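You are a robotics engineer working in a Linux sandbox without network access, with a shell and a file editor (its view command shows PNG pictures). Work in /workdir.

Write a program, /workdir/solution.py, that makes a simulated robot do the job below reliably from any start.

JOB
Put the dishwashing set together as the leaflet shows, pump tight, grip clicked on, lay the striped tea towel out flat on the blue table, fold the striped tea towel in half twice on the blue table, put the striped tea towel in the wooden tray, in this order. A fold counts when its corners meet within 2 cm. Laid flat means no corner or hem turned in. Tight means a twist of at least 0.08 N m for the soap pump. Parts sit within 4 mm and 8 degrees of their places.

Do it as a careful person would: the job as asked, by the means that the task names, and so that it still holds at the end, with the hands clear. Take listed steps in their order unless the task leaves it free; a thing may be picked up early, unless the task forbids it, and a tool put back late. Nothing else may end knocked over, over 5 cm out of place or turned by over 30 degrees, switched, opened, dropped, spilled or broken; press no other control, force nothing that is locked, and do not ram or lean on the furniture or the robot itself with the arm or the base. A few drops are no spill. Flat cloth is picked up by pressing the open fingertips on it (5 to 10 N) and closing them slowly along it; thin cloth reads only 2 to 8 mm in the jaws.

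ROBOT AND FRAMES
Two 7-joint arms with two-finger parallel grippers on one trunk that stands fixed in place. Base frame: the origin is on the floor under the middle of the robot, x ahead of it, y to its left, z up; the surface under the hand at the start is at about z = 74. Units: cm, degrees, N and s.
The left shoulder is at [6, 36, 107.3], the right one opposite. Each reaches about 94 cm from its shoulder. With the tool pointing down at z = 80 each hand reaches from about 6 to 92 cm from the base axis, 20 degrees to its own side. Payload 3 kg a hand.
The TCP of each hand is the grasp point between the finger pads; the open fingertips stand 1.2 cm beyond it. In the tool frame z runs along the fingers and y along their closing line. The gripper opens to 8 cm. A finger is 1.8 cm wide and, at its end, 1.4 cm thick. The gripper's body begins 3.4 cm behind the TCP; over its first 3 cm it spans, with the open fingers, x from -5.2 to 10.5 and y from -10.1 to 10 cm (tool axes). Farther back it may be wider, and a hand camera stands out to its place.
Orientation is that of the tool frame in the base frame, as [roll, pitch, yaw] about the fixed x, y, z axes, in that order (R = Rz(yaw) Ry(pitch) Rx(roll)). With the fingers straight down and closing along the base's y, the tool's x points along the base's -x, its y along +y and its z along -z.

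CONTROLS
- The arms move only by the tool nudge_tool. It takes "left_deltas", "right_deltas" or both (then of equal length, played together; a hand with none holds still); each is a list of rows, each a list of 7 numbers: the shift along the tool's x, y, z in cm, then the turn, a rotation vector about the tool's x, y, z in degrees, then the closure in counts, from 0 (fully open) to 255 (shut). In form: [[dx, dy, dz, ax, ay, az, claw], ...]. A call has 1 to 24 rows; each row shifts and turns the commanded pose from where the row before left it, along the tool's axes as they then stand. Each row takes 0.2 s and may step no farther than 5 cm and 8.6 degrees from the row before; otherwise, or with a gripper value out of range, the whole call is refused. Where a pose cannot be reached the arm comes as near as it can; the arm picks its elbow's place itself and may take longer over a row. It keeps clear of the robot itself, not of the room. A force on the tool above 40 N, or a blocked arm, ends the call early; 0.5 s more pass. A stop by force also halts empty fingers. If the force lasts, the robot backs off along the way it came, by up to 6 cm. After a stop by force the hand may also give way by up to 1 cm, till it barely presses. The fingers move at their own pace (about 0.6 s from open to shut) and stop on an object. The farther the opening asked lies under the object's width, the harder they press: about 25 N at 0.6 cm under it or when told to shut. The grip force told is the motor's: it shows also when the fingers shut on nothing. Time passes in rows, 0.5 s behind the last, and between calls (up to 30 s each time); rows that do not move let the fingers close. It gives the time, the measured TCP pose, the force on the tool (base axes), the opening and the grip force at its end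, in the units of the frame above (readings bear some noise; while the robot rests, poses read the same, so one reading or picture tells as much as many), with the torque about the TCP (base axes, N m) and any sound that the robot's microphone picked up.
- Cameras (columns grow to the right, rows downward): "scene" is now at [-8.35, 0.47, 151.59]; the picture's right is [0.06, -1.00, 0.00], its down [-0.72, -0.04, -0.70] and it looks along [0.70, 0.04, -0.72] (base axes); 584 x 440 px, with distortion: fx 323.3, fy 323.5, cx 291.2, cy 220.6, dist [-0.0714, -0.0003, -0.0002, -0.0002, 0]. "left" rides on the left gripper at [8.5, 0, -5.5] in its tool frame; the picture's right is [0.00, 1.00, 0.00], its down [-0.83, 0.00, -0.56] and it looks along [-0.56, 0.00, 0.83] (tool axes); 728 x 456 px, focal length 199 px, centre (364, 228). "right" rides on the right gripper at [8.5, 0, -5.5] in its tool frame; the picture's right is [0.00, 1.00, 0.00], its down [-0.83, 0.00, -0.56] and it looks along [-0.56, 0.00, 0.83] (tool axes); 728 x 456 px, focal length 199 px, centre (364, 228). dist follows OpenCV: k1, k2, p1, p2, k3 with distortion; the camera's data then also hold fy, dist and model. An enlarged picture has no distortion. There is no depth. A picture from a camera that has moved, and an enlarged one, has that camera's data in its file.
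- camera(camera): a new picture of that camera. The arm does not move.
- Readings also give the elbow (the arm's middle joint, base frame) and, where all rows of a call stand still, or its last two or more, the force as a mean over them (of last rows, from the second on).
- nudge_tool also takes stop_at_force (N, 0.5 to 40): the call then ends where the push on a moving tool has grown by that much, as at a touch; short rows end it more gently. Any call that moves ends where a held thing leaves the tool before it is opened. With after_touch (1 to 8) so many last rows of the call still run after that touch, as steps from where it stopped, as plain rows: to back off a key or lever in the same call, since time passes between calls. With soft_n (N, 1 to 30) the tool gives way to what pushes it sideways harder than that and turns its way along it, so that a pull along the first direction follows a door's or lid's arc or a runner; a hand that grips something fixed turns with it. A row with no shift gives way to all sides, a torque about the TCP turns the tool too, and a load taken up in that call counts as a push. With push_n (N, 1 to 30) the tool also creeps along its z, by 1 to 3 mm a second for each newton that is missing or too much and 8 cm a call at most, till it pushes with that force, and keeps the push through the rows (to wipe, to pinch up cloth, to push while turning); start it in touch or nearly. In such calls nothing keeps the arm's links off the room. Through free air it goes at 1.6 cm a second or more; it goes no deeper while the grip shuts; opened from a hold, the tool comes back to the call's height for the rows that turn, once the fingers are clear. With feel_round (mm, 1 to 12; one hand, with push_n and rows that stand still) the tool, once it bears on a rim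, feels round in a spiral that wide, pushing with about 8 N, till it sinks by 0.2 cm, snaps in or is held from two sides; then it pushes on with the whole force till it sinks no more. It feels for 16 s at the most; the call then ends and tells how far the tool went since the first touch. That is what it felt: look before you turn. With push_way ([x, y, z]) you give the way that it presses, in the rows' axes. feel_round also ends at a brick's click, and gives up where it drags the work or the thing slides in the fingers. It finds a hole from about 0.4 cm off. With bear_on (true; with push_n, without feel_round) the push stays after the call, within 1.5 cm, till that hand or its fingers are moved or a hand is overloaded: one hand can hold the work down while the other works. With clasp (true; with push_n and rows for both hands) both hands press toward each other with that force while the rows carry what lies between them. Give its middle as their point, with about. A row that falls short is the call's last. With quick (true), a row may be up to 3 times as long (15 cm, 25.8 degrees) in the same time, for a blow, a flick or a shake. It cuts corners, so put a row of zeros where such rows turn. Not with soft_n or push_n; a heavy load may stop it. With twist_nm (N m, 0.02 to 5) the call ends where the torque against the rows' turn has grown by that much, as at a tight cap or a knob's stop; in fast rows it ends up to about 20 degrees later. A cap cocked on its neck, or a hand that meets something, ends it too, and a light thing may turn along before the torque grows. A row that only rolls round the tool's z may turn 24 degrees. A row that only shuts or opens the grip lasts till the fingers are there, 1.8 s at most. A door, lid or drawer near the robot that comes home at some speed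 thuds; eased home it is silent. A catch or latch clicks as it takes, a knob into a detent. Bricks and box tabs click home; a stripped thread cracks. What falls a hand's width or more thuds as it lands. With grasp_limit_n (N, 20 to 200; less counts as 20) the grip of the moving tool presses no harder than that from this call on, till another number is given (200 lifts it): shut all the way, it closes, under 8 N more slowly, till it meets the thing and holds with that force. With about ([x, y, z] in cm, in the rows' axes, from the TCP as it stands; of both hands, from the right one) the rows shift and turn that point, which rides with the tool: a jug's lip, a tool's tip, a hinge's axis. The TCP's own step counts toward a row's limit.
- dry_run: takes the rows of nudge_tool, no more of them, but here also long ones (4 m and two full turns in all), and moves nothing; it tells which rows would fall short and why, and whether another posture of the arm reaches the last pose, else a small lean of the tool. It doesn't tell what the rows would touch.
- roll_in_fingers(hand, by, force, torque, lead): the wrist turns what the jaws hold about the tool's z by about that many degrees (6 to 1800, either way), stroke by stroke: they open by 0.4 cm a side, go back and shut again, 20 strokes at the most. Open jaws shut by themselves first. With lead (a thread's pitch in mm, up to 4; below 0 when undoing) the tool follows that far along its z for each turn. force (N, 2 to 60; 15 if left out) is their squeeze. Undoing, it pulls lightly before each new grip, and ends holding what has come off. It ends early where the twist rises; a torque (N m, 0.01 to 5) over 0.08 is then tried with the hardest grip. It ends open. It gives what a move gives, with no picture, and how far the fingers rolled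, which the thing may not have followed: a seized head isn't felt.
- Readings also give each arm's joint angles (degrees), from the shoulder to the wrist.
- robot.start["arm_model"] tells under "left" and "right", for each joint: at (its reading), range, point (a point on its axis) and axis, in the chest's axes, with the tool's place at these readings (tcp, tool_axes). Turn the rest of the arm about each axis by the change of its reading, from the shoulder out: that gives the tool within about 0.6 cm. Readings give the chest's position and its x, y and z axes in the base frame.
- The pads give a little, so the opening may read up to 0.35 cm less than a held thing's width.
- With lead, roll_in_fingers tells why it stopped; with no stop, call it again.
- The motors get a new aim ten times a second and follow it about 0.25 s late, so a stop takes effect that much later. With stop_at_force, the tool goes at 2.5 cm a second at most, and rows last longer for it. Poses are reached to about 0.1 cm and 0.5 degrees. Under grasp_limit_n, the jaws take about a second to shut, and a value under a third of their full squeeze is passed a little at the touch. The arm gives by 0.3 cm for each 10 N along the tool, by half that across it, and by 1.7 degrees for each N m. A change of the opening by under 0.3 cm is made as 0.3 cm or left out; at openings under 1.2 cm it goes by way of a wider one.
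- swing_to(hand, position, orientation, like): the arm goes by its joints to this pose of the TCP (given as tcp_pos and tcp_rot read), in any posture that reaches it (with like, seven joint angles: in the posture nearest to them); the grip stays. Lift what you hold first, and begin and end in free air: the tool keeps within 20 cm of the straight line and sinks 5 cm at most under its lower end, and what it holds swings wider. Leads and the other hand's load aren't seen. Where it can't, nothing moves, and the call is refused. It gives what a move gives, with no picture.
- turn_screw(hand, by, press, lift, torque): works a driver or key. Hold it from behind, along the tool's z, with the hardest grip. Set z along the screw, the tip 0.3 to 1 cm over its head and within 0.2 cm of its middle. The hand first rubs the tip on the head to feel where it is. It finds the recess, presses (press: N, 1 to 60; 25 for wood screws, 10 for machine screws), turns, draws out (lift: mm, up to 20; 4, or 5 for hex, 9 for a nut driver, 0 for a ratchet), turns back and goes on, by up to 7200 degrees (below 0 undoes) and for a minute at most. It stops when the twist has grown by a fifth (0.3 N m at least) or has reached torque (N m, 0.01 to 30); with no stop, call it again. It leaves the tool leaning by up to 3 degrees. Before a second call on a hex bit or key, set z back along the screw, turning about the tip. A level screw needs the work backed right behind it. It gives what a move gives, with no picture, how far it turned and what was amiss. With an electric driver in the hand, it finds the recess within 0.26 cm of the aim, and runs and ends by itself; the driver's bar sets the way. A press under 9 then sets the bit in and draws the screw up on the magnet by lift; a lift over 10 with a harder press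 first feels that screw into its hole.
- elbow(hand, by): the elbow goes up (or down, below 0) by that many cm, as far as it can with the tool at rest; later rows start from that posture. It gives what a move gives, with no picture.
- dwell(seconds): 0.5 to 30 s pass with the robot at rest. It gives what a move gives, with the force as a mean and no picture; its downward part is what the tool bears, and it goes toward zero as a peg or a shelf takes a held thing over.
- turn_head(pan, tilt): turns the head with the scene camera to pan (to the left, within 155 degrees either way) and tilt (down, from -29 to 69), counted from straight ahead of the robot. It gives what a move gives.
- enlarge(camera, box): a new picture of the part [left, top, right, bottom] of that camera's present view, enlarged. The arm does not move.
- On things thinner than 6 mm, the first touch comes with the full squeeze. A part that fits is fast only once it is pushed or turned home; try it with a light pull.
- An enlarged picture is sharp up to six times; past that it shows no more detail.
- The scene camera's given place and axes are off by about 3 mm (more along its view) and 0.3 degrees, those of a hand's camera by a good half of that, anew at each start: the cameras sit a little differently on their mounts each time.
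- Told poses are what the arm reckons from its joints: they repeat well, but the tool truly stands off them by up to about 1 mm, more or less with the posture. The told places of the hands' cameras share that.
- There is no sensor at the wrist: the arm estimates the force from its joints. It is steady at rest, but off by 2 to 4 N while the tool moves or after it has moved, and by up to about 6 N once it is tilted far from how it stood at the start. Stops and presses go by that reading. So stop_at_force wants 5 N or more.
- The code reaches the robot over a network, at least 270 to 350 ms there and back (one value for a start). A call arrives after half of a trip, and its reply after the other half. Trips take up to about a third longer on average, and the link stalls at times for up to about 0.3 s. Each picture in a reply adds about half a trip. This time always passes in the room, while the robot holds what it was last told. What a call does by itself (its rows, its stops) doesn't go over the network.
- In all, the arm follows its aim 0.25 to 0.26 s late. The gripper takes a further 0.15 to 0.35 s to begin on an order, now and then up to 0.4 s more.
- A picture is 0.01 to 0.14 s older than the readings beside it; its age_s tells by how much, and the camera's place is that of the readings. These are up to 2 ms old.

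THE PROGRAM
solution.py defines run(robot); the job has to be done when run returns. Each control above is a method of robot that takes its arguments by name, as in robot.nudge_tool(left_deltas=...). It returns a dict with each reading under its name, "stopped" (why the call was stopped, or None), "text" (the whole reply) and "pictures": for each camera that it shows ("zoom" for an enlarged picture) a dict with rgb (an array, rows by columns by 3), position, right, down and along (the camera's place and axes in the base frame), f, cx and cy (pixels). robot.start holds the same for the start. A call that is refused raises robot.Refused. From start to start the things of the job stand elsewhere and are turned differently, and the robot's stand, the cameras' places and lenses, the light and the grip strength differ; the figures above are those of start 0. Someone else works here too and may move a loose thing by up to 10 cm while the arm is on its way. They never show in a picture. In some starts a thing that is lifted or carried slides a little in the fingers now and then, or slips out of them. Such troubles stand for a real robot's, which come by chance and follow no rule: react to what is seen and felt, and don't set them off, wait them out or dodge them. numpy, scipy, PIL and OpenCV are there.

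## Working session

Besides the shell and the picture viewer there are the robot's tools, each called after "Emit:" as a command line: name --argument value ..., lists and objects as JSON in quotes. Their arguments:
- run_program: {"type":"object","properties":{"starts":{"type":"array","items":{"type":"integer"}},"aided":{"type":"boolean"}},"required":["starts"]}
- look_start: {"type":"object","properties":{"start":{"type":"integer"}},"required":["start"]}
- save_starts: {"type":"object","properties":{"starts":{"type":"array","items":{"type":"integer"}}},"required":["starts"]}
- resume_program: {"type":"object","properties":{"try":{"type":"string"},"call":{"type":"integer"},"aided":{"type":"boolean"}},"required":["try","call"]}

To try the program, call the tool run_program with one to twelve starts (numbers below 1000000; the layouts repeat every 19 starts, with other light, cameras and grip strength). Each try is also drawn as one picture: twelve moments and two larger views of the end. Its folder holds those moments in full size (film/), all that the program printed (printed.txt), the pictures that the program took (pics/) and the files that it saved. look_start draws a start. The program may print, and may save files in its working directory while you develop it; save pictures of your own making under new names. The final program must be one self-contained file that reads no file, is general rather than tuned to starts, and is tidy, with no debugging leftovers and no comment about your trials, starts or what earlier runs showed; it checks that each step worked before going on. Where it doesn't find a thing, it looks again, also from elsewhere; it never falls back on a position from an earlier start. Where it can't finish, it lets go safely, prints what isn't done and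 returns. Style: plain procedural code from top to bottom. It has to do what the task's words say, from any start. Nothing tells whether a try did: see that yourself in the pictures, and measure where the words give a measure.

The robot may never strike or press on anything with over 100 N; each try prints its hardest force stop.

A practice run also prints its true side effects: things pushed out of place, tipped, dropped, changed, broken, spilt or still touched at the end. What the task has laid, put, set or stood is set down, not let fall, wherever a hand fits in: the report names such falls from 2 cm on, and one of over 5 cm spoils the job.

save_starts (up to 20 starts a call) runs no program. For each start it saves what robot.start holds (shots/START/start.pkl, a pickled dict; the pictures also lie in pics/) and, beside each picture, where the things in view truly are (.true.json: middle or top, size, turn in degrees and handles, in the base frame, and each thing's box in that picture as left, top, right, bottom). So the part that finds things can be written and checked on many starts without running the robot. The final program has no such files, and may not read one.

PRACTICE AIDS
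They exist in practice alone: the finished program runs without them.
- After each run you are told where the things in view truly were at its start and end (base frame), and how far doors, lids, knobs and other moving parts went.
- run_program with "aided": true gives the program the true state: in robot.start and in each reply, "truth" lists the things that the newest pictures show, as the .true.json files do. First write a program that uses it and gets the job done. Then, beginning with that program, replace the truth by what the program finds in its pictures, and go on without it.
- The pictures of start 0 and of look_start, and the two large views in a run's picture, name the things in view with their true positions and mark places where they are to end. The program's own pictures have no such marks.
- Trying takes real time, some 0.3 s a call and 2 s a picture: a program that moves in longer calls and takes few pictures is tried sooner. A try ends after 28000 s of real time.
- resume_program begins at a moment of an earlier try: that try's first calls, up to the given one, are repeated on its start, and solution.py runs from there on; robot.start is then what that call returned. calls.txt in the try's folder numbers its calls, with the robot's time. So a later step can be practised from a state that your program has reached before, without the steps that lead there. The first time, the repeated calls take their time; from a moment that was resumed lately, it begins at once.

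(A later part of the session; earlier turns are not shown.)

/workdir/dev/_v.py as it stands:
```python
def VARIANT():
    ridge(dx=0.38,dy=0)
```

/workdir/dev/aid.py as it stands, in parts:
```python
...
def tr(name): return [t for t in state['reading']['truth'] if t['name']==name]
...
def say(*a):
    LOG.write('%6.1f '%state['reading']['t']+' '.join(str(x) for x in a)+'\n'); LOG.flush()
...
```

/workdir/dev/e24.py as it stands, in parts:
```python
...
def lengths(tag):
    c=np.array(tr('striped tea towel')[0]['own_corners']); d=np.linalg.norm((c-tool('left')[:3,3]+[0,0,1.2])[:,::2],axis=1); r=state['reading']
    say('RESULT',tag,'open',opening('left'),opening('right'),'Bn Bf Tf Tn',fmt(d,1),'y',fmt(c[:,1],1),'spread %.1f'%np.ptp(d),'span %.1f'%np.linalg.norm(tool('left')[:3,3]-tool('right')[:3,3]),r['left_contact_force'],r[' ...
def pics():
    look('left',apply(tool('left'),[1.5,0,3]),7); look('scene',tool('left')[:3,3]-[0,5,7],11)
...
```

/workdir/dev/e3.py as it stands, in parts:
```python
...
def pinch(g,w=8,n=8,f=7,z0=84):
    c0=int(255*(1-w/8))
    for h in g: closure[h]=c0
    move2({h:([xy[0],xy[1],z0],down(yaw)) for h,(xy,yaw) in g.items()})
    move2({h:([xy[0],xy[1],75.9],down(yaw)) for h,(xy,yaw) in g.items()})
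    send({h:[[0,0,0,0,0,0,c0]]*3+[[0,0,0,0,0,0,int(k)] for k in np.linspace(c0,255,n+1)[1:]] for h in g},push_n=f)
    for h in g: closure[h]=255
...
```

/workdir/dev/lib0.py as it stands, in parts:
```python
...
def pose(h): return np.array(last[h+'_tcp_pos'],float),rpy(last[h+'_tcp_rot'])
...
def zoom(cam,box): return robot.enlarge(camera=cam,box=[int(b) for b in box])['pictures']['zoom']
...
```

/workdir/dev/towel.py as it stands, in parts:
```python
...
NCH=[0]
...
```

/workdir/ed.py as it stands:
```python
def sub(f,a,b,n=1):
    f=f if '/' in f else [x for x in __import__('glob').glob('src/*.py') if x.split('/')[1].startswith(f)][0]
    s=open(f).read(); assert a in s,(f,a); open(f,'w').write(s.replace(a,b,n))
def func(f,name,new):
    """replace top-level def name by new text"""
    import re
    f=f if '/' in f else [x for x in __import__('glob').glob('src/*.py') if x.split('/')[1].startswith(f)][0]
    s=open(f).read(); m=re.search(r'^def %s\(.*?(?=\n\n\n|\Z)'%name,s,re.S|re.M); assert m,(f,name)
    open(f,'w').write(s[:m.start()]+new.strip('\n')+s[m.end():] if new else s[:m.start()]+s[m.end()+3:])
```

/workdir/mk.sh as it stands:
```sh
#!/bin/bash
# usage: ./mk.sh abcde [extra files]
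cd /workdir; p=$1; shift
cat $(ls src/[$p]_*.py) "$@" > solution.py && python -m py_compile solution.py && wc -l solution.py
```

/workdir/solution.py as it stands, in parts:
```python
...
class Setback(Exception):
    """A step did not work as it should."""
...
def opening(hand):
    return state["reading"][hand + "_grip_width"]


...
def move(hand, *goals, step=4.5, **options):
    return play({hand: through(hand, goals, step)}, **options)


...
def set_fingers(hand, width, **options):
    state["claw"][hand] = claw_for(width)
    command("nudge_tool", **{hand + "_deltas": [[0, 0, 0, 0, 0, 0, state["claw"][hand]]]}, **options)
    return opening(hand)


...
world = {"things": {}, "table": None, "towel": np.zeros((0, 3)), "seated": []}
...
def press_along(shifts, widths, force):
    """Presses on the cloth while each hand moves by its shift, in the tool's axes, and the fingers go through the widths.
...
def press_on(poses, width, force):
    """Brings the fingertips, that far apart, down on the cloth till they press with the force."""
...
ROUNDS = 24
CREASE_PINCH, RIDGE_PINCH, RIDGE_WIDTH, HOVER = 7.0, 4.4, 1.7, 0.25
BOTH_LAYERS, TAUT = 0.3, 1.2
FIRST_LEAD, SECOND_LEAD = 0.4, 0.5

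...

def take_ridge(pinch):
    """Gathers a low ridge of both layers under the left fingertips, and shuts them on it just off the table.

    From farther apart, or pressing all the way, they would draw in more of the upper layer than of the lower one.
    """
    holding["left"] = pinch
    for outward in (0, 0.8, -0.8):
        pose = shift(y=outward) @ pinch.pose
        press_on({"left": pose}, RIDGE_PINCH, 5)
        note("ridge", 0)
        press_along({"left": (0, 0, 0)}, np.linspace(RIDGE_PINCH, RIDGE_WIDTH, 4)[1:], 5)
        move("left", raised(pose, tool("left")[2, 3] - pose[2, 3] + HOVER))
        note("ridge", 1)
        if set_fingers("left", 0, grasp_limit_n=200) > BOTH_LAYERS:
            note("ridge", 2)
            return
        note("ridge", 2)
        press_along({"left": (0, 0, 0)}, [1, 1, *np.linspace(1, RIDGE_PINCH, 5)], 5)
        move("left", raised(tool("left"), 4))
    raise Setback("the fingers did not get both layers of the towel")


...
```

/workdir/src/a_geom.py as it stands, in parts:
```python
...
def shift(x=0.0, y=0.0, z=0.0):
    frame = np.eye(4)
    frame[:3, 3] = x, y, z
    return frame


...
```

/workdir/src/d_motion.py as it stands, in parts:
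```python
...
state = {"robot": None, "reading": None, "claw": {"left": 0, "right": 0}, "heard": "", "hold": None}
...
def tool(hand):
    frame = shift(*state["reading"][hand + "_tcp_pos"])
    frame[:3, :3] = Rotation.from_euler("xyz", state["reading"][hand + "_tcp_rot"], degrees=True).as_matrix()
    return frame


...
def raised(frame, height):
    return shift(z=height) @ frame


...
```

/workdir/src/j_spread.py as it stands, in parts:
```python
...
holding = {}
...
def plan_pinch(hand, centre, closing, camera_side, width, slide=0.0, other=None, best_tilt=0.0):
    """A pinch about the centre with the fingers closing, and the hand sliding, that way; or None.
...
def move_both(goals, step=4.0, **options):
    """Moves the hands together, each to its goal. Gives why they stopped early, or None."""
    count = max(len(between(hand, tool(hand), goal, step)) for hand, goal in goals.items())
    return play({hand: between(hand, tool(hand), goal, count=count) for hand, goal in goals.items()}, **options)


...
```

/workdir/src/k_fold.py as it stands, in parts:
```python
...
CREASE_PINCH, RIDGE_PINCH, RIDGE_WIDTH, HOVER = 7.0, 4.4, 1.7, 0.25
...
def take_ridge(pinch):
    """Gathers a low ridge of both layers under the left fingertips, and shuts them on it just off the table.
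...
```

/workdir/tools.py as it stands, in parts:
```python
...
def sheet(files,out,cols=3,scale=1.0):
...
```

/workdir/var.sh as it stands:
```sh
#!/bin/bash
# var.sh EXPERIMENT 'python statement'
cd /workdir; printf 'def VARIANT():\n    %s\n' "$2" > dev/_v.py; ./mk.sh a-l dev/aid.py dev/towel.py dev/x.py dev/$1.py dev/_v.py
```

```bash
cd /workdir && for r in 057 058 059 060; do echo == $r; grep -E "ridge|layers|RESULT|chart" runs/${r}_start18/log.txt | cut -c1-170; done
```

```text
== 057
 902.4 ridge 0 4.34 0.36 z75.56 [41.7 -4.0 74.1] [72.1 -4.5 75.0] [71.9 -3.7 75.0] [42.0 -3.6 74.2] open 0.45 top 80.5 D 30.42
 906.3 ridge 1 1.57 0.36 z75.62 [43.0 -3.3 74.1] [70.9 -3.9 74.9] [70.7 -3.2 74.9] [43.4 -2.9 74.2] open 0.43 top 80.5 D 27.92
 912.8 ridge 2 0.7 0.36 z75.65 [42.9 -3.4 74.1] [70.6 -3.7 74.9] [70.3 -3.0 74.9] [43.3 -3.0 74.2] open 0.42 top 80.5 D 27.71
 915.8 layers 17.090000000000003 16 0.7 0.36 [55.2 -1.8 75.8] [57.1 -2.3 76.2] [59.4 -1.6 76.9] [54.0 -2.0 76.4] open 0.08 top 91.9 D 5.44
 919.5 layers -3.5 17 0.7 0.36 [34.0 15.4 77.0] [36.0 14.9 77.3] [37.7 15.7 77.9] [33.5 15.4 77.6] open 0.07 top 92.9 D 4.22
 921.4 layers -3.5 9 0.7 0.36 [34.7 15.5 68.9] [36.4 15.0 69.3] [37.7 15.8 69.8] [34.1 15.4 69.4] open 0.07 top 85.0 D 3.64
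 923.7 layers 8 3 0.7 0.36 [38.0 15.7 70.3] [39.7 15.2 70.5] [39.8 15.9 70.6] [37.6 15.6 70.5] open 0.17 top 79.0 D 2.22
 926.0 layers 21 2.5 0.7 0.36 [47.6 15.6 74.3] [48.3 15.4 74.1] [49.0 15.9 74.1] [47.6 15.5 74.5] open 0.22 top 78.5 D 1.51
 927.2 layers 24.2 1 0.73 0.39 [50.0 15.6 74.4] [50.7 15.4 74.1] [51.4 15.8 74.1] [50.1 15.5 74.5] open 0.23 top 77.1 D 1.45
 942.9 chart #0 area 0.27 [50.2 15.6 74.5] [50.7 15.4 74.1] [51.3 15.8 74.1] [50.8 15.7 74.7] open 0.28 top 75.4 D 1.19
== 058
 903.9 ridge 0 4.37 0.36 z75.55 [41.7 -4.0 74.1] [72.1 -4.4 75.0] [71.9 -3.7 75.0] [41.9 -3.6 74.2] open 0.45 top 80.5 D 30.42
 907.7 ridge 1 1.57 0.36 z75.68 [42.4 -3.6 74.1] [71.5 -4.5 75.2] [70.9 -3.2 74.8] [43.3 -2.9 74.2] open 0.44 top 80.5 D 29.13
 910.0 ridge 2 0.25 0.36 z75.68 [42.4 -3.6 74.1] [71.5 -4.5 75.2] [70.9 -3.2 74.8] [43.4 -2.9 74.2] open 0.44 top 80.5 D 29.13
 913.3 layers 17.11 16 0.25 0.36 [53.2 -6.4 74.1] [59.9 -5.1 74.8] [58.7 -1.7 76.6] [55.7 -2.1 76.3] open 0.09 top 92.0 D 7.65
 917.0 layers -3.5 17 0.25 0.36 [38.9 -1.5 70.4] [43.5 4.2 75.2] [37.1 15.2 77.6] [35.4 15.1 77.2] open 0.12 top 92.9 D 18.28
 919.1 layers -3.5 9 0.25 0.36 [39.9 0.4 60.9] [41.9 2.1 62.6] [38.0 15.3 69.7] [36.0 15.0 69.1] open 0.1 top 84.9 D 17.41
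 921.3 layers 8 3 0.25 0.36 [38.1 -1.1 61.8] [40.7 1.2 62.9] [39.7 15.6 70.1] [38.0 15.0 70.0] open 0.21 top 79.1 D 18.72
 923.6 layers 21 2.5 0.25 0.36 [39.1 -1.6 74.5] [40.0 0.8 74.1] [48.6 15.5 74.1] [48.2 15.3 74.1] open 0.27 top 78.5 D 19.57
 924.9 layers 24.2 1 0.25 0.39 [41.9 -2.1 74.5] [42.6 0.2 74.1] [50.7 15.2 74.1] [50.3 14.9 74.1] open 0.29 top 77.2 D 19.41
 940.3 chart #0 area 0.30 [41.9 -2.1 74.5] [42.7 0.2 74.1] [50.7 15.2 74.1] [50.3 14.9 74.1] open 0.3 top 76.5 D 19.41
== 059
 902.4 ridge 0 4.34 0.36 z75.56 [41.7 -4.0 74.1] [72.1 -4.5 75.0] [71.9 -3.8 75.0] [41.9 -3.6 74.2] open 0.45 top 80.5 D 30.42
 905.9 ridge 1 1.62 0.36 z75.68 [42.2 -4.0 74.1] [70.9 -4.2 75.1] [70.5 -3.2 74.9] [42.9 -3.5 74.2] open 0.43 top 80.5 D 28.72
 912.3 ridge 2 0.34 0.36 z75.73 [42.8 -3.7 74.1] [70.2 -3.9 75.1] [69.7 -2.8 74.9] [44.9 -2.9 74.3] open 0.41 top 80.5 D 27.42
 915.4 layers 17.090000000000003 16 0.34 0.36 [54.5 -2.1 75.8] [60.6 -3.1 77.3] [60.5 -1.7 77.3] [53.4 -2.6 78.4] open 0.1 top 92.2 D 7.30
 919.2 layers -3.5 17 0.34 0.36 [35.9 15.5 77.0] [40.0 14.5 78.6] [40.1 15.9 78.8] [35.0 15.3 79.4] open 0.1 top 93.5 D 5.17
 921.1 layers -3.5 9 0.34 0.36 [35.4 15.4 68.9] [39.0 14.5 70.4] [39.1 15.9 70.6] [34.4 15.2 71.3] open 0.1 top 85.4 D 4.80
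 923.6 layers 8 3 0.34 0.36 [36.3 15.4 70.6] [38.7 15.1 71.5] [38.9 16.1 71.5] [37.8 16.1 73.2] open 0.19 top 79.2 D 3.08
 925.9 layers 21 2.5 0.34 0.36 [47.6 15.7 74.8] [49.5 15.6 74.2] [49.8 16.3 74.1] [50.5 16.3 74.9] open 0.22 top 78.8 D 2.96
 927.3 layers 24.2 1 0.45 0.39 [50.0 15.5 74.9] [51.3 15.2 74.2] [51.6 16.0 74.1] [53.0 16.0 74.9] open 0.24 top 77.3 D 3.04
 942.8 chart #0 area 0.27 [50.2 15.6 74.9] [51.3 15.2 74.2] [51.6 16.0 74.1] [52.7 16.0 74.9] open 0.27 top 76.7 D 2.53
== 060
 902.3 ridge 0 5.35 0.36 z75.56 [41.7 -4.0 74.1] [72.1 -4.4 75.0] [71.9 -3.7 75.0] [41.9 -3.6 74.2] open 0.45 top 80.5 D 30.42
 907.8 ridge 1 2.8 0.36 z75.80 [42.9 -3.4 74.1] [70.9 -3.8 74.9] [70.7 -3.1 74.9] [43.3 -3.0 74.2] open 0.43 top 80.5 D 28.01
 910.2 ridge 2 0.48 0.36 z76.02 [44.0 -2.8 74.1] [70.9 -3.9 74.9] [70.6 -3.2 74.9] [45.3 -2.3 74.2] open 0.41 top 80.5 D 26.93
 913.0 RESULT {'RIDGE_PINCH': 5.4, 'RIDGE_WIDTH': 2.9, 'HOVER': 0.42} 0 0 0 open 0.34 Bn Bf Tf Tn [14.0 13.2 13.2 12.5] y [-1.7 -2.5 -1.8 -1.9] spread 1.5
```

```bash
cd /workdir && python - <<'P'
import sys,glob; from tools import *
F=sorted(glob.glob('runs/063_start18/pics/*zoom.png'))[:6]+sorted(glob.glob('runs/057_start18/pics/*zoom.png'))[:3]
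sheet([cv2.imread(f)[110:400,100:628] for f in F],'v.png',3,.8)
P
```

```text
(no output)
```

View /workdir/v.png

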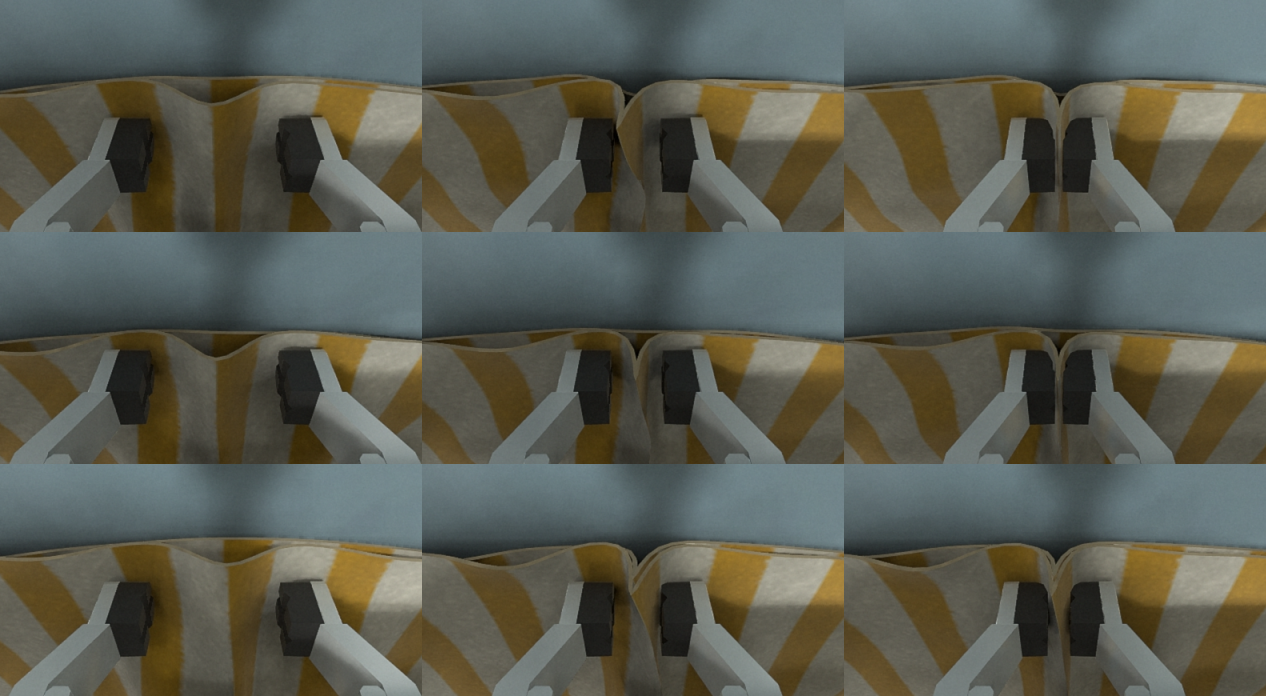

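```bash
cd /workdir
cat >> dev/e24.py <<'E'
def taut(dx=0,dy=0,pulls=(0.7,1.2,1.6,2.0),**k):
    globals().update(k)
    across,line=np.array([1.,0]),np.array([0,-1.])
    holding['right']=plan_pinch('right',np.array([56.97,-22.2]),across,line,7); state['claw']['right']=255
    take_ridge(plan_pinch('left',np.array([57.35+dx,-4.2+dy]),across,-line,RIDGE_PINCH))
    span=np.linalg.norm(tool('left')[:3,3]-tool('right')[:3,3])
    for p in (0,*pulls,0.3):
        move_both({'left':shift(-dx-.38,-22.2+span+p+4.2-dy,17)@holding['left'].pose,'right':raised(holding['right'].pose,17)},step=0.3 if p else 2.5)
        lengths('pull %.1f'%p)
    pics()
E
./var.sh e24 'taut(RIDGE_PINCH=5.4,RIDGE_WIDTH=2.9,HOVER=0.42)'
```

```text
2369 solution.py
```

Emit:
resume_program --try "056_start18" --call 425 --aided true

```text
start 18: the program ran to its end; ended at 921 s after 21 calls; force stops 0; side effects: st grid on the floor; st pad1 on the floor; st pad2 on the floor; st bottle on the floor; st pump on the floor; st soap on the floor; picture: runs/064_start18/film.png
truly, at the start (base frame, cm): stoneware organizer middle [71.6, 26.5, 75.5], turned -102.0 degrees; drain insert middle [58.0, 20.5, 76.3], turned -15.0 degrees; scouring pad middle [64.9, 45.8, 76.5], turned -130.0 degrees; scouring pad middle [47.2, 13.4, 76.5], turned -122.0 degrees; amber soap bottle middle [70.8, -2.8, 79.1], turned 87.0 degrees; brush cup middle [47.3, -3.6, 75.4], turned 3.0 degrees; dish soap cake middle [54.3, 8.9, 74.6], turned -20.0 degrees; pot brush head middle [47.1, 21.9, 76.3], turned -96.0 degrees; soap pump middle [51.2, 6.6, 76.2], turned 33.0 degrees; pot brush grip middle [61.5, -1.3, 75.8], turned 40.0 degrees; striped tea towel middle [68.0, -15.7, 76.7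], its own corners [[69.4, -14.0, 74.3], [78.9, -8.5, 76.7], [66.7, -10.9, 79.8], [62.1, -27.8, 74.1]], 16% lying open; blue table top [69.9, -5.0, 74.0], turned -90.0 degrees; tray top [60.0, -42.0, 74.5], turned -90.0 degrees; pump stand middle [57.5, 34.0, 78.2], turned -90.0 degrees; wooden tray middle [60.0, -42.0, 75.1], turned -90.0 degrees
truly, at the end (base frame, cm): stoneware organizer middle [68.9, 40.0, 75.5], turned -82.0 degrees; drain insert middle [37.2, 67.5, 2.8], turned 31.0 degrees; scouring pad middle [42.8, 79.5, 1.7], turned 155.0 degrees; scouring pad middle [41.8, 75.5, 2.9], turned 154.0 degrees; amber soap bottle middle [55.7, 70.5, 2.9], turned 90.0 degrees; brush cup middle [-231.0, -580.0, -5998.7], turned -24.0 degrees; dish soap cake middle [30.0, 69.8, 2.1], turned -24.0 degrees; pot brush head middle [38.6, 71.0, 2.8], turned 133.0 degrees; soap pump middle [37.5, 75.3, 2.8], turned -93.0 degrees; pot brush grip middle [36.0, 79.4, 2.3], turned -146.0 degrees; striped tea towel middle [57.3, -12.0, 84.7], its own corners [[56.9, -1.3, 77.1], [59.8, -2.4, 78.0], [61.1, -1.3, 78.6], [55.2, -1.0, 78.4]], 8% lying open; blue table top [69.9, -5.0, 74.0], turned -90.0 degrees; tray top [60.0, -42.0, 74.5], turned -90.0 degrees; wooden tray middle [60.0, -42.0, 75.1], turned -90.0 degrees; pump stand middle [57.5, 34.0, 78.2], turned -90.0 degrees; leaflet middle [89.7, 23.0, 87.3], turned -90.0 degrees
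```

```bash
cd /workdir && cut -c1-230 runs/064_start18/log.txt; ./var.sh e24 'taut(dx=-0.35,dy=0.4,RIDGE_PINCH=5.8,RIDGE_WIDTH=2.9,HOVER=0.3)'
```

```text
 890.5 table ((39.9, 99.9), (-65.0, 55.0)) leaflet None [41.7 -3.9 74.1] [72.1 -4.4 75.0] [71.9 -3.7 75.0] [41.9 -3.5 74.2] open 0.45 top 80.5 D 30.42
 902.3 pressed l z75.56 F5.5
 902.3 ridge 0 5.35 0.36 z75.56 [41.7 -4.0 74.1] [72.1 -4.4 75.0] [71.9 -3.7 75.0] [41.9 -3.6 74.2] open 0.45 top 80.5 D 30.42
 907.8 ridge 1 2.8 0.36 z75.80 [42.9 -3.4 74.1] [70.9 -3.8 74.9] [70.7 -3.1 74.9] [43.3 -3.0 74.2] open 0.43 top 80.5 D 28.01
 909.8 ridge 2 0.5 0.36 z76.20 [44.0 -2.8 74.1] [70.9 -3.9 74.9] [70.6 -3.2 74.9] [45.1 -2.3 74.2] open 0.41 top 80.5 D 26.93
 912.7 RESULT pull 0.0 open 0.34 0.36 Bn Bf Tf Tn [13.9 13.1 13.2 12.6] y [-1.8 -2.4 -2.0 -1.8] spread 1.3 span 18.5 [1.2, 0.2, 0.7] [2.1, 1.5, -3.7]
 914.2 RESULT pull 0.7 open 0.34 0.36 Bn Bf Tf Tn [13.9 13.1 13.0 12.6] y [-1.2 -1.7 -1.2 -1.1] spread 1.3 span 19.1 [0.8, -1.5, 1.1] [1.3, 3.0, -3.2]
 915.5 RESULT pull 1.2 open 0.34 0.36 Bn Bf Tf Tn [14.0 13.3 13.0 12.7] y [-1.0 -1.8 -0.8 -1.0] spread 1.3 span 19.4 [1.2, -6.8, 1.6] [1.3, 6.8, -1.6]
 916.8 RESULT pull 1.6 open 0.34 0.36 Bn Bf Tf Tn [13.9 13.2 13.1 12.7] y [-0.6 -1.4 -0.5 -0.3] spread 1.3 span 19.5 [1.3, -12.2, 1.8] [0.5, 10.5, -1.7]
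 918.2 RESULT pull 2.0 open 0.34 0.36 Bn Bf Tf Tn [13.9 13.3 12.9 12.7] y [-0.5 -1.3 -0.4 -0.1] spread 1.3 span 19.8 [1.0, -18.6, 1.4] [0.1, 18.2, -1.4]
 920.1 RESULT pull 0.3 open 0.34 0.36 Bn Bf Tf Tn [13.9 13.3 13.1 12.8] y [-1.3 -2.4 -1.3 -1.0] spread 1.2 span 19.5 [1.5, -8.4, 1.3] [0.0, 8.8, -2.0]
2369 solution.py
```

Emit:
resume_program --try "056_start18" --call 425 --aided true

```text
start 18: the program ran to its end; ended at 920 s after 21 calls; force stops 0; side effects: st grid on the floor; st pad1 on the floor; st pad2 on the floor; st bottle on the floor; st pump on the floor; st soap on the floor; picture: runs/065_start18/film.png
truly, at the start (base frame, cm): stoneware organizer middle [71.6, 26.5, 75.5], turned -102.0 degrees; drain insert middle [58.0, 20.5, 76.3], turned -15.0 degrees; scouring pad middle [64.9, 45.8, 76.5], turned -130.0 degrees; scouring pad middle [47.2, 13.4, 76.5], turned -122.0 degrees; amber soap bottle middle [70.8, -2.8, 79.1], turned 87.0 degrees; brush cup middle [47.3, -3.6, 75.4], turned 3.0 degrees; dish soap cake middle [54.3, 8.9, 74.6], turned -20.0 degrees; pot brush head middle [47.1, 21.9, 76.3], turned -96.0 degrees; soap pump middle [51.2, 6.6, 76.2], turned 33.0 degrees; pot brush grip middle [61.5, -1.3, 75.8], turned 40.0 degrees; striped tea towel middle [68.0, -15.7, 76.7], its own corners [[69.4, -14.0, 74.3], [78.9, -8.5, 76.7], [66.7, -10.9, 79.8], [62.1, -27.8, 74.1]], 16% lying open; blue table top [69.9, -5.0, 74.0], turned -90.0 degrees; tray top [60.0, -42.0, 74.5], turned -90.0 degrees; pump stand middle [57.5, 34.0, 78.2], turned -90.0 degrees; wooden tray middle [60.0, -42.0, 75.1], turned -90.0 degrees
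truly, at the end (base frame, cm): stoneware organizer middle [68.9, 40.0, 75.5], turned -82.0 degrees; drain insert middle [37.2, 67.5, 2.8], turned 31.0 degrees; scouring pad middle [42.8, 79.5, 1.7], turned 155.0 degrees; scouring pad middle [41.8, 75.5, 2.9], turned 154.0 degrees; amber soap bottle middle [55.7, 70.5, 2.9], turned 90.0 degrees; brush cup middle [-231.0, -580.0, -5998.7], turned -24.0 degrees; dish soap cake middle [30.0, 69.8, 2.1], turned -24.0 degrees; pot brush head middle [38.6, 71.0, 2.8], turned 133.0 degrees; soap pump middle [37.5, 75.3, 2.8], turned -93.0 degrees; pot brush grip middle [36.0, 79.4, 2.3], turned -146.0 degrees; striped tea towel middle [57.1, -12.1, 84.5], its own corners [[56.7, -1.9, 76.5], [58.3, -2.3, 77.1], [59.3, -1.4, 77.9], [55.5, -1.1, 78.1]], 6% lying open; blue table top [69.9, -5.0, 74.0], turned -90.0 degrees; tray top [60.0, -42.0, 74.5], turned -90.0 degrees; wooden tray middle [60.0, -42.0, 75.1], turned -90.0 degrees; pump stand middle [57.5, 34.0, 78.2], turned -90.0 degrees; leaflet middle [89.7, 23.0, 87.3], turned -90.0 degrees
```

```bash
cd /workdir && cut -c1-230 runs/065_start18/log.txt
```

```text
 890.5 table ((39.9, 99.9), (-65.0, 55.0)) leaflet None [41.7 -3.9 74.1] [72.1 -4.4 75.0] [71.9 -3.7 75.0] [41.9 -3.5 74.2] open 0.45 top 80.5 D 30.42
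 902.4 pressed l z75.57 F4.3
 902.4 ridge 0 5.74 0.36 z75.57 [41.7 -4.0 74.1] [72.0 -4.5 75.0] [71.9 -3.8 75.0] [42.0 -3.6 74.2] open 0.45 top 80.5 D 30.32
 906.0 ridge 1 2.77 0.36 z75.72 [43.0 -3.3 74.1] [70.7 -3.8 74.9] [70.5 -3.1 74.9] [43.4 -2.9 74.2] open 0.42 top 80.5 D 27.72
 908.4 ridge 2 0.81 0.36 z76.00 [43.5 -3.1 74.1] [70.7 -3.8 74.9] [70.5 -3.1 74.9] [44.4 -2.5 74.2] open 0.42 top 80.5 D 27.22
 911.5 RESULT pull 0.0 open 0.5 0.36 Bn Bf Tf Tn [14.5 13.8 13.4 12.9] y [-2.1 -2.6 -1.8 -1.5] spread 1.5 span 19.0 [3.0, -0.5, 1.3] [0.9, -0.8, -1.6]
 913.0 RESULT pull 0.7 open 0.5 0.36 Bn Bf Tf Tn [14.5 13.8 13.4 12.9] y [-1.6 -2.2 -1.3 -1.0] spread 1.6 span 19.5 [1.7, -0.7, 1.0] [1.0, 0.8, -1.0]
 914.3 RESULT pull 1.2 open 0.5 0.36 Bn Bf Tf Tn [14.5 13.8 13.4 12.9] y [-1.2 -1.8 -1.0 -0.7] spread 1.6 span 19.7 [1.0, -4.3, 0.7] [1.6, 3.7, -2.3]
 915.8 RESULT pull 1.6 open 0.5 0.36 Bn Bf Tf Tn [14.5 13.9 13.3 13.0] y [-1.2 -1.7 -0.8 -0.5] spread 1.5 span 20.0 [1.0, -8.5, 1.5] [1.6, 9.3, -2.2]
 917.2 RESULT pull 2.0 open 0.5 0.36 Bn Bf Tf Tn [14.5 14.0 13.2 13.0] y [-1.0 -1.5 -0.5 -0.3] spread 1.5 span 20.2 [1.6, -14.2, 1.6] [0.1, 15.7, -3.0]
 919.1 RESULT pull 0.3 open 0.5 0.36 Bn Bf Tf Tn [14.5 14.0 13.3 13.0] y [-1.9 -2.3 -1.4 -1.1] spread 1.5 span 20.0 [1.4, -6.1, 0.3] [0.6, 8.1, -2.2]
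```

```bash
cd /workdir
python - <<'P'
from ed import *
func('k','take_ridge','''def take_ridge(pinch):
    """Gathers a ridge of both layers under the left fingertips, and shuts them on it just off the table.

    Pressing all the way, they would draw in more of the upper layer than of the lower one.
    """
    holding["left"] = pinch
    press_on({"left": pinch.pose}, RIDGE_PINCH, 5)
    note("ridge", 0)
    press_along({"left": (0, 0, 0)}, np.linspace(RIDGE_PINCH, RIDGE_WIDTH, 4)[1:], 5)
    move("left", raised(pinch.pose, tool("left")[2, 3] - pinch.pose[2, 3] + HOVER))
    note("ridge", 1)
    set_fingers("left", 0, grasp_limit_n=200)
    note("ridge", 2)
    if opening("left") < BOTH_LAYERS:
        press_along({"left": (0, 0, 0)}, [1, 1, *np.linspace(1, RIDGE_PINCH, 5)], 5)
        raise Setback("the fingers did not get both layers of the towel")
''')
sub('k','7.0, 4.4, 1.7, 0.25','7.0, 5.4, 2.9, 0.45')
sub('k','BOTH_LAYERS, TAUT = 0.3, 1.2\nFIRST_LEAD, SECOND_LEAD = 0.4, 0.5','BOTH_LAYERS, TAUT = 0.28, 1.2\nFIRST_LEAD, SECOND_LEAD = 0.4, 0.25')
P
cat > dev/full.py <<'E'
import pickle, traceback
T0=time.time(); CAP=[100*60]
_note2=note
def note(kind,*a):
    if kind=='chart':
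        t=tr('striped tea towel')
        pickle.dump(dict(origin=a[1].origin,cloth=np.packbits(a[1].cloth),yellow=np.packbits(a[1].yellow),shape=a[1].cloth.shape,truth=t,tray=world['things']['tray']),open('chart%02d.pkl'%NCH[0],'wb'))
        say('REAL %.0f min'%((time.time()-T0)/60))
    if kind=='seated': say('REAL %.0f min'%((time.time()-T0)/60))
    _note2(kind,*a)
_command2=command
def command(name,**k):
    if time.time()-T0>CAP[0]: raise TimeoutError
    return _command2(name,**k)
def traced(name):
    f=globals()[name]
    def g(*a,**k):
        say('>>',name); return f(*a,**k)
    globals()[name]=g
for n in ('fold_across','fold_along','put_in_tray','open_out','spread','see_tray','assemble','do_towel'): traced(n)
_run=run
def run(robot):
    global HOVER
    t=[t for t in robot.start['truth'] if t['name']=='wooden tray']
    if t and (round(t[0]['centre'][0]-20),round(t[0]['centre'][1])) in HIGH: HOVER=0.7
    state['reading']=robot.start; say('HOVER',HOVER)
    try: _run(robot)
    except TimeoutError: say('TIMEOUT')
    except Exception: say('ERR',traceback.format_exc()[-1500:])
    say('END REAL %.0f min'%((time.time()-T0)/60))
HIGH={(40,-32),(45,-42),(30,-37),(25,-37),(30,-52),(25,-32)}
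E
./mk.sh a-l dev/aid.py dev/towel.py dev/full.py; python -m pyflakes solution.py 2>/dev/null | head -20; cat dev/mock.py | head -80
```

```text
2295 solution.py
# kinematic mock: python dev/mock.py LAYOUT
import sys,pickle,numpy as np,os
sys.path.insert(0,'/workdir')
from tools import truth
os.chdir('/tmp'); g={}; exec(compile(open('/workdir/solution.py').read(),'solution.py','exec'),g)
R=g['Rotation']; s=int(sys.argv[1]); st=pickle.load(open(f'/workdir/shots/{s}/start.pkl','rb'))
class Robot:
    Refused=ValueError
    def __init__(s): st['truth']=[t for t in truth(int(sys.argv[1])) if 'towel' not in t['name']]; s.start=st; s.r=dict(st); s.r['text']=''; s.r['stopped']=None
    def nudge_tool(s,left_deltas=None,right_deltas=None,**k):
        r=dict(s.r)
        for h,rows in(('left',left_deltas),('right',right_deltas)):
            if not rows: continue
            assert len(rows)<=24
            F=g['shift'](*r[h+'_tcp_pos']); F[:3,:3]=R.from_euler('xyz',r[h+'_tcp_rot'],degrees=True).as_matrix()
            for w in rows:
                assert np.linalg.norm(w[:3])<=5.001 and (np.linalg.norm(w[3:6])<=8.6 or abs(w[3])+abs(w[4])==0),w
                F=F@g['shift'](*w[:3])@g['turn'](*w[3:6])
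                a,t=g['arm_stretch'](h,F),g['wrist_turn'](h,F)
                if not 20.5<a<71 or abs(t)>150: print('  out',h,F[:3,3].round(),'stretch %.0f twist %.0f'%(a,t))
                if 'stop_at_force' in k and left_deltas and right_deltas and np.linalg.norm(w[:3])>0 and w is rows[len(rows)//3]: break
            r[h+'_tcp_pos']=F[:3,3].tolist(); r[h+'_tcp_rot']=R.from_matrix(F[:3,:3]).as_euler('xyz',degrees=True).tolist()
            r[h+'_grip_width']=max(8*(1-w[6]/255),.3); r[h+'_gripper_force']=20*(w[6]==255)
        r['t']+=.2*len(left_deltas or right_deltas)+.8; s.r=r; return r
    def dwell(s,**k): return s.r
    def dry_run(s,**k): return ''
    def camera(s,camera): return s.r
    def enlarge(s,camera,box): return dict(pictures={'zoom':st['pictures']['right']})
def chart_of(view,height=0):
    (f,b),(r,l)=g['world']['table']; G=g['floor_grid']((f,b),(r,l),.2)[...,:2]-g['spot'](2.5,2.5)[:2]
    c=(G>0).all(-1)&(G<[31,45]).all(-1); return g['Chart'](np.array([f,r]),c,c&(G[...,0]%3.875<1.55))
g['chart_of']=chart_of
g['say']=lambda *a:0
g['drawchart']=lambda *a:0
g['run'](Robot())
```

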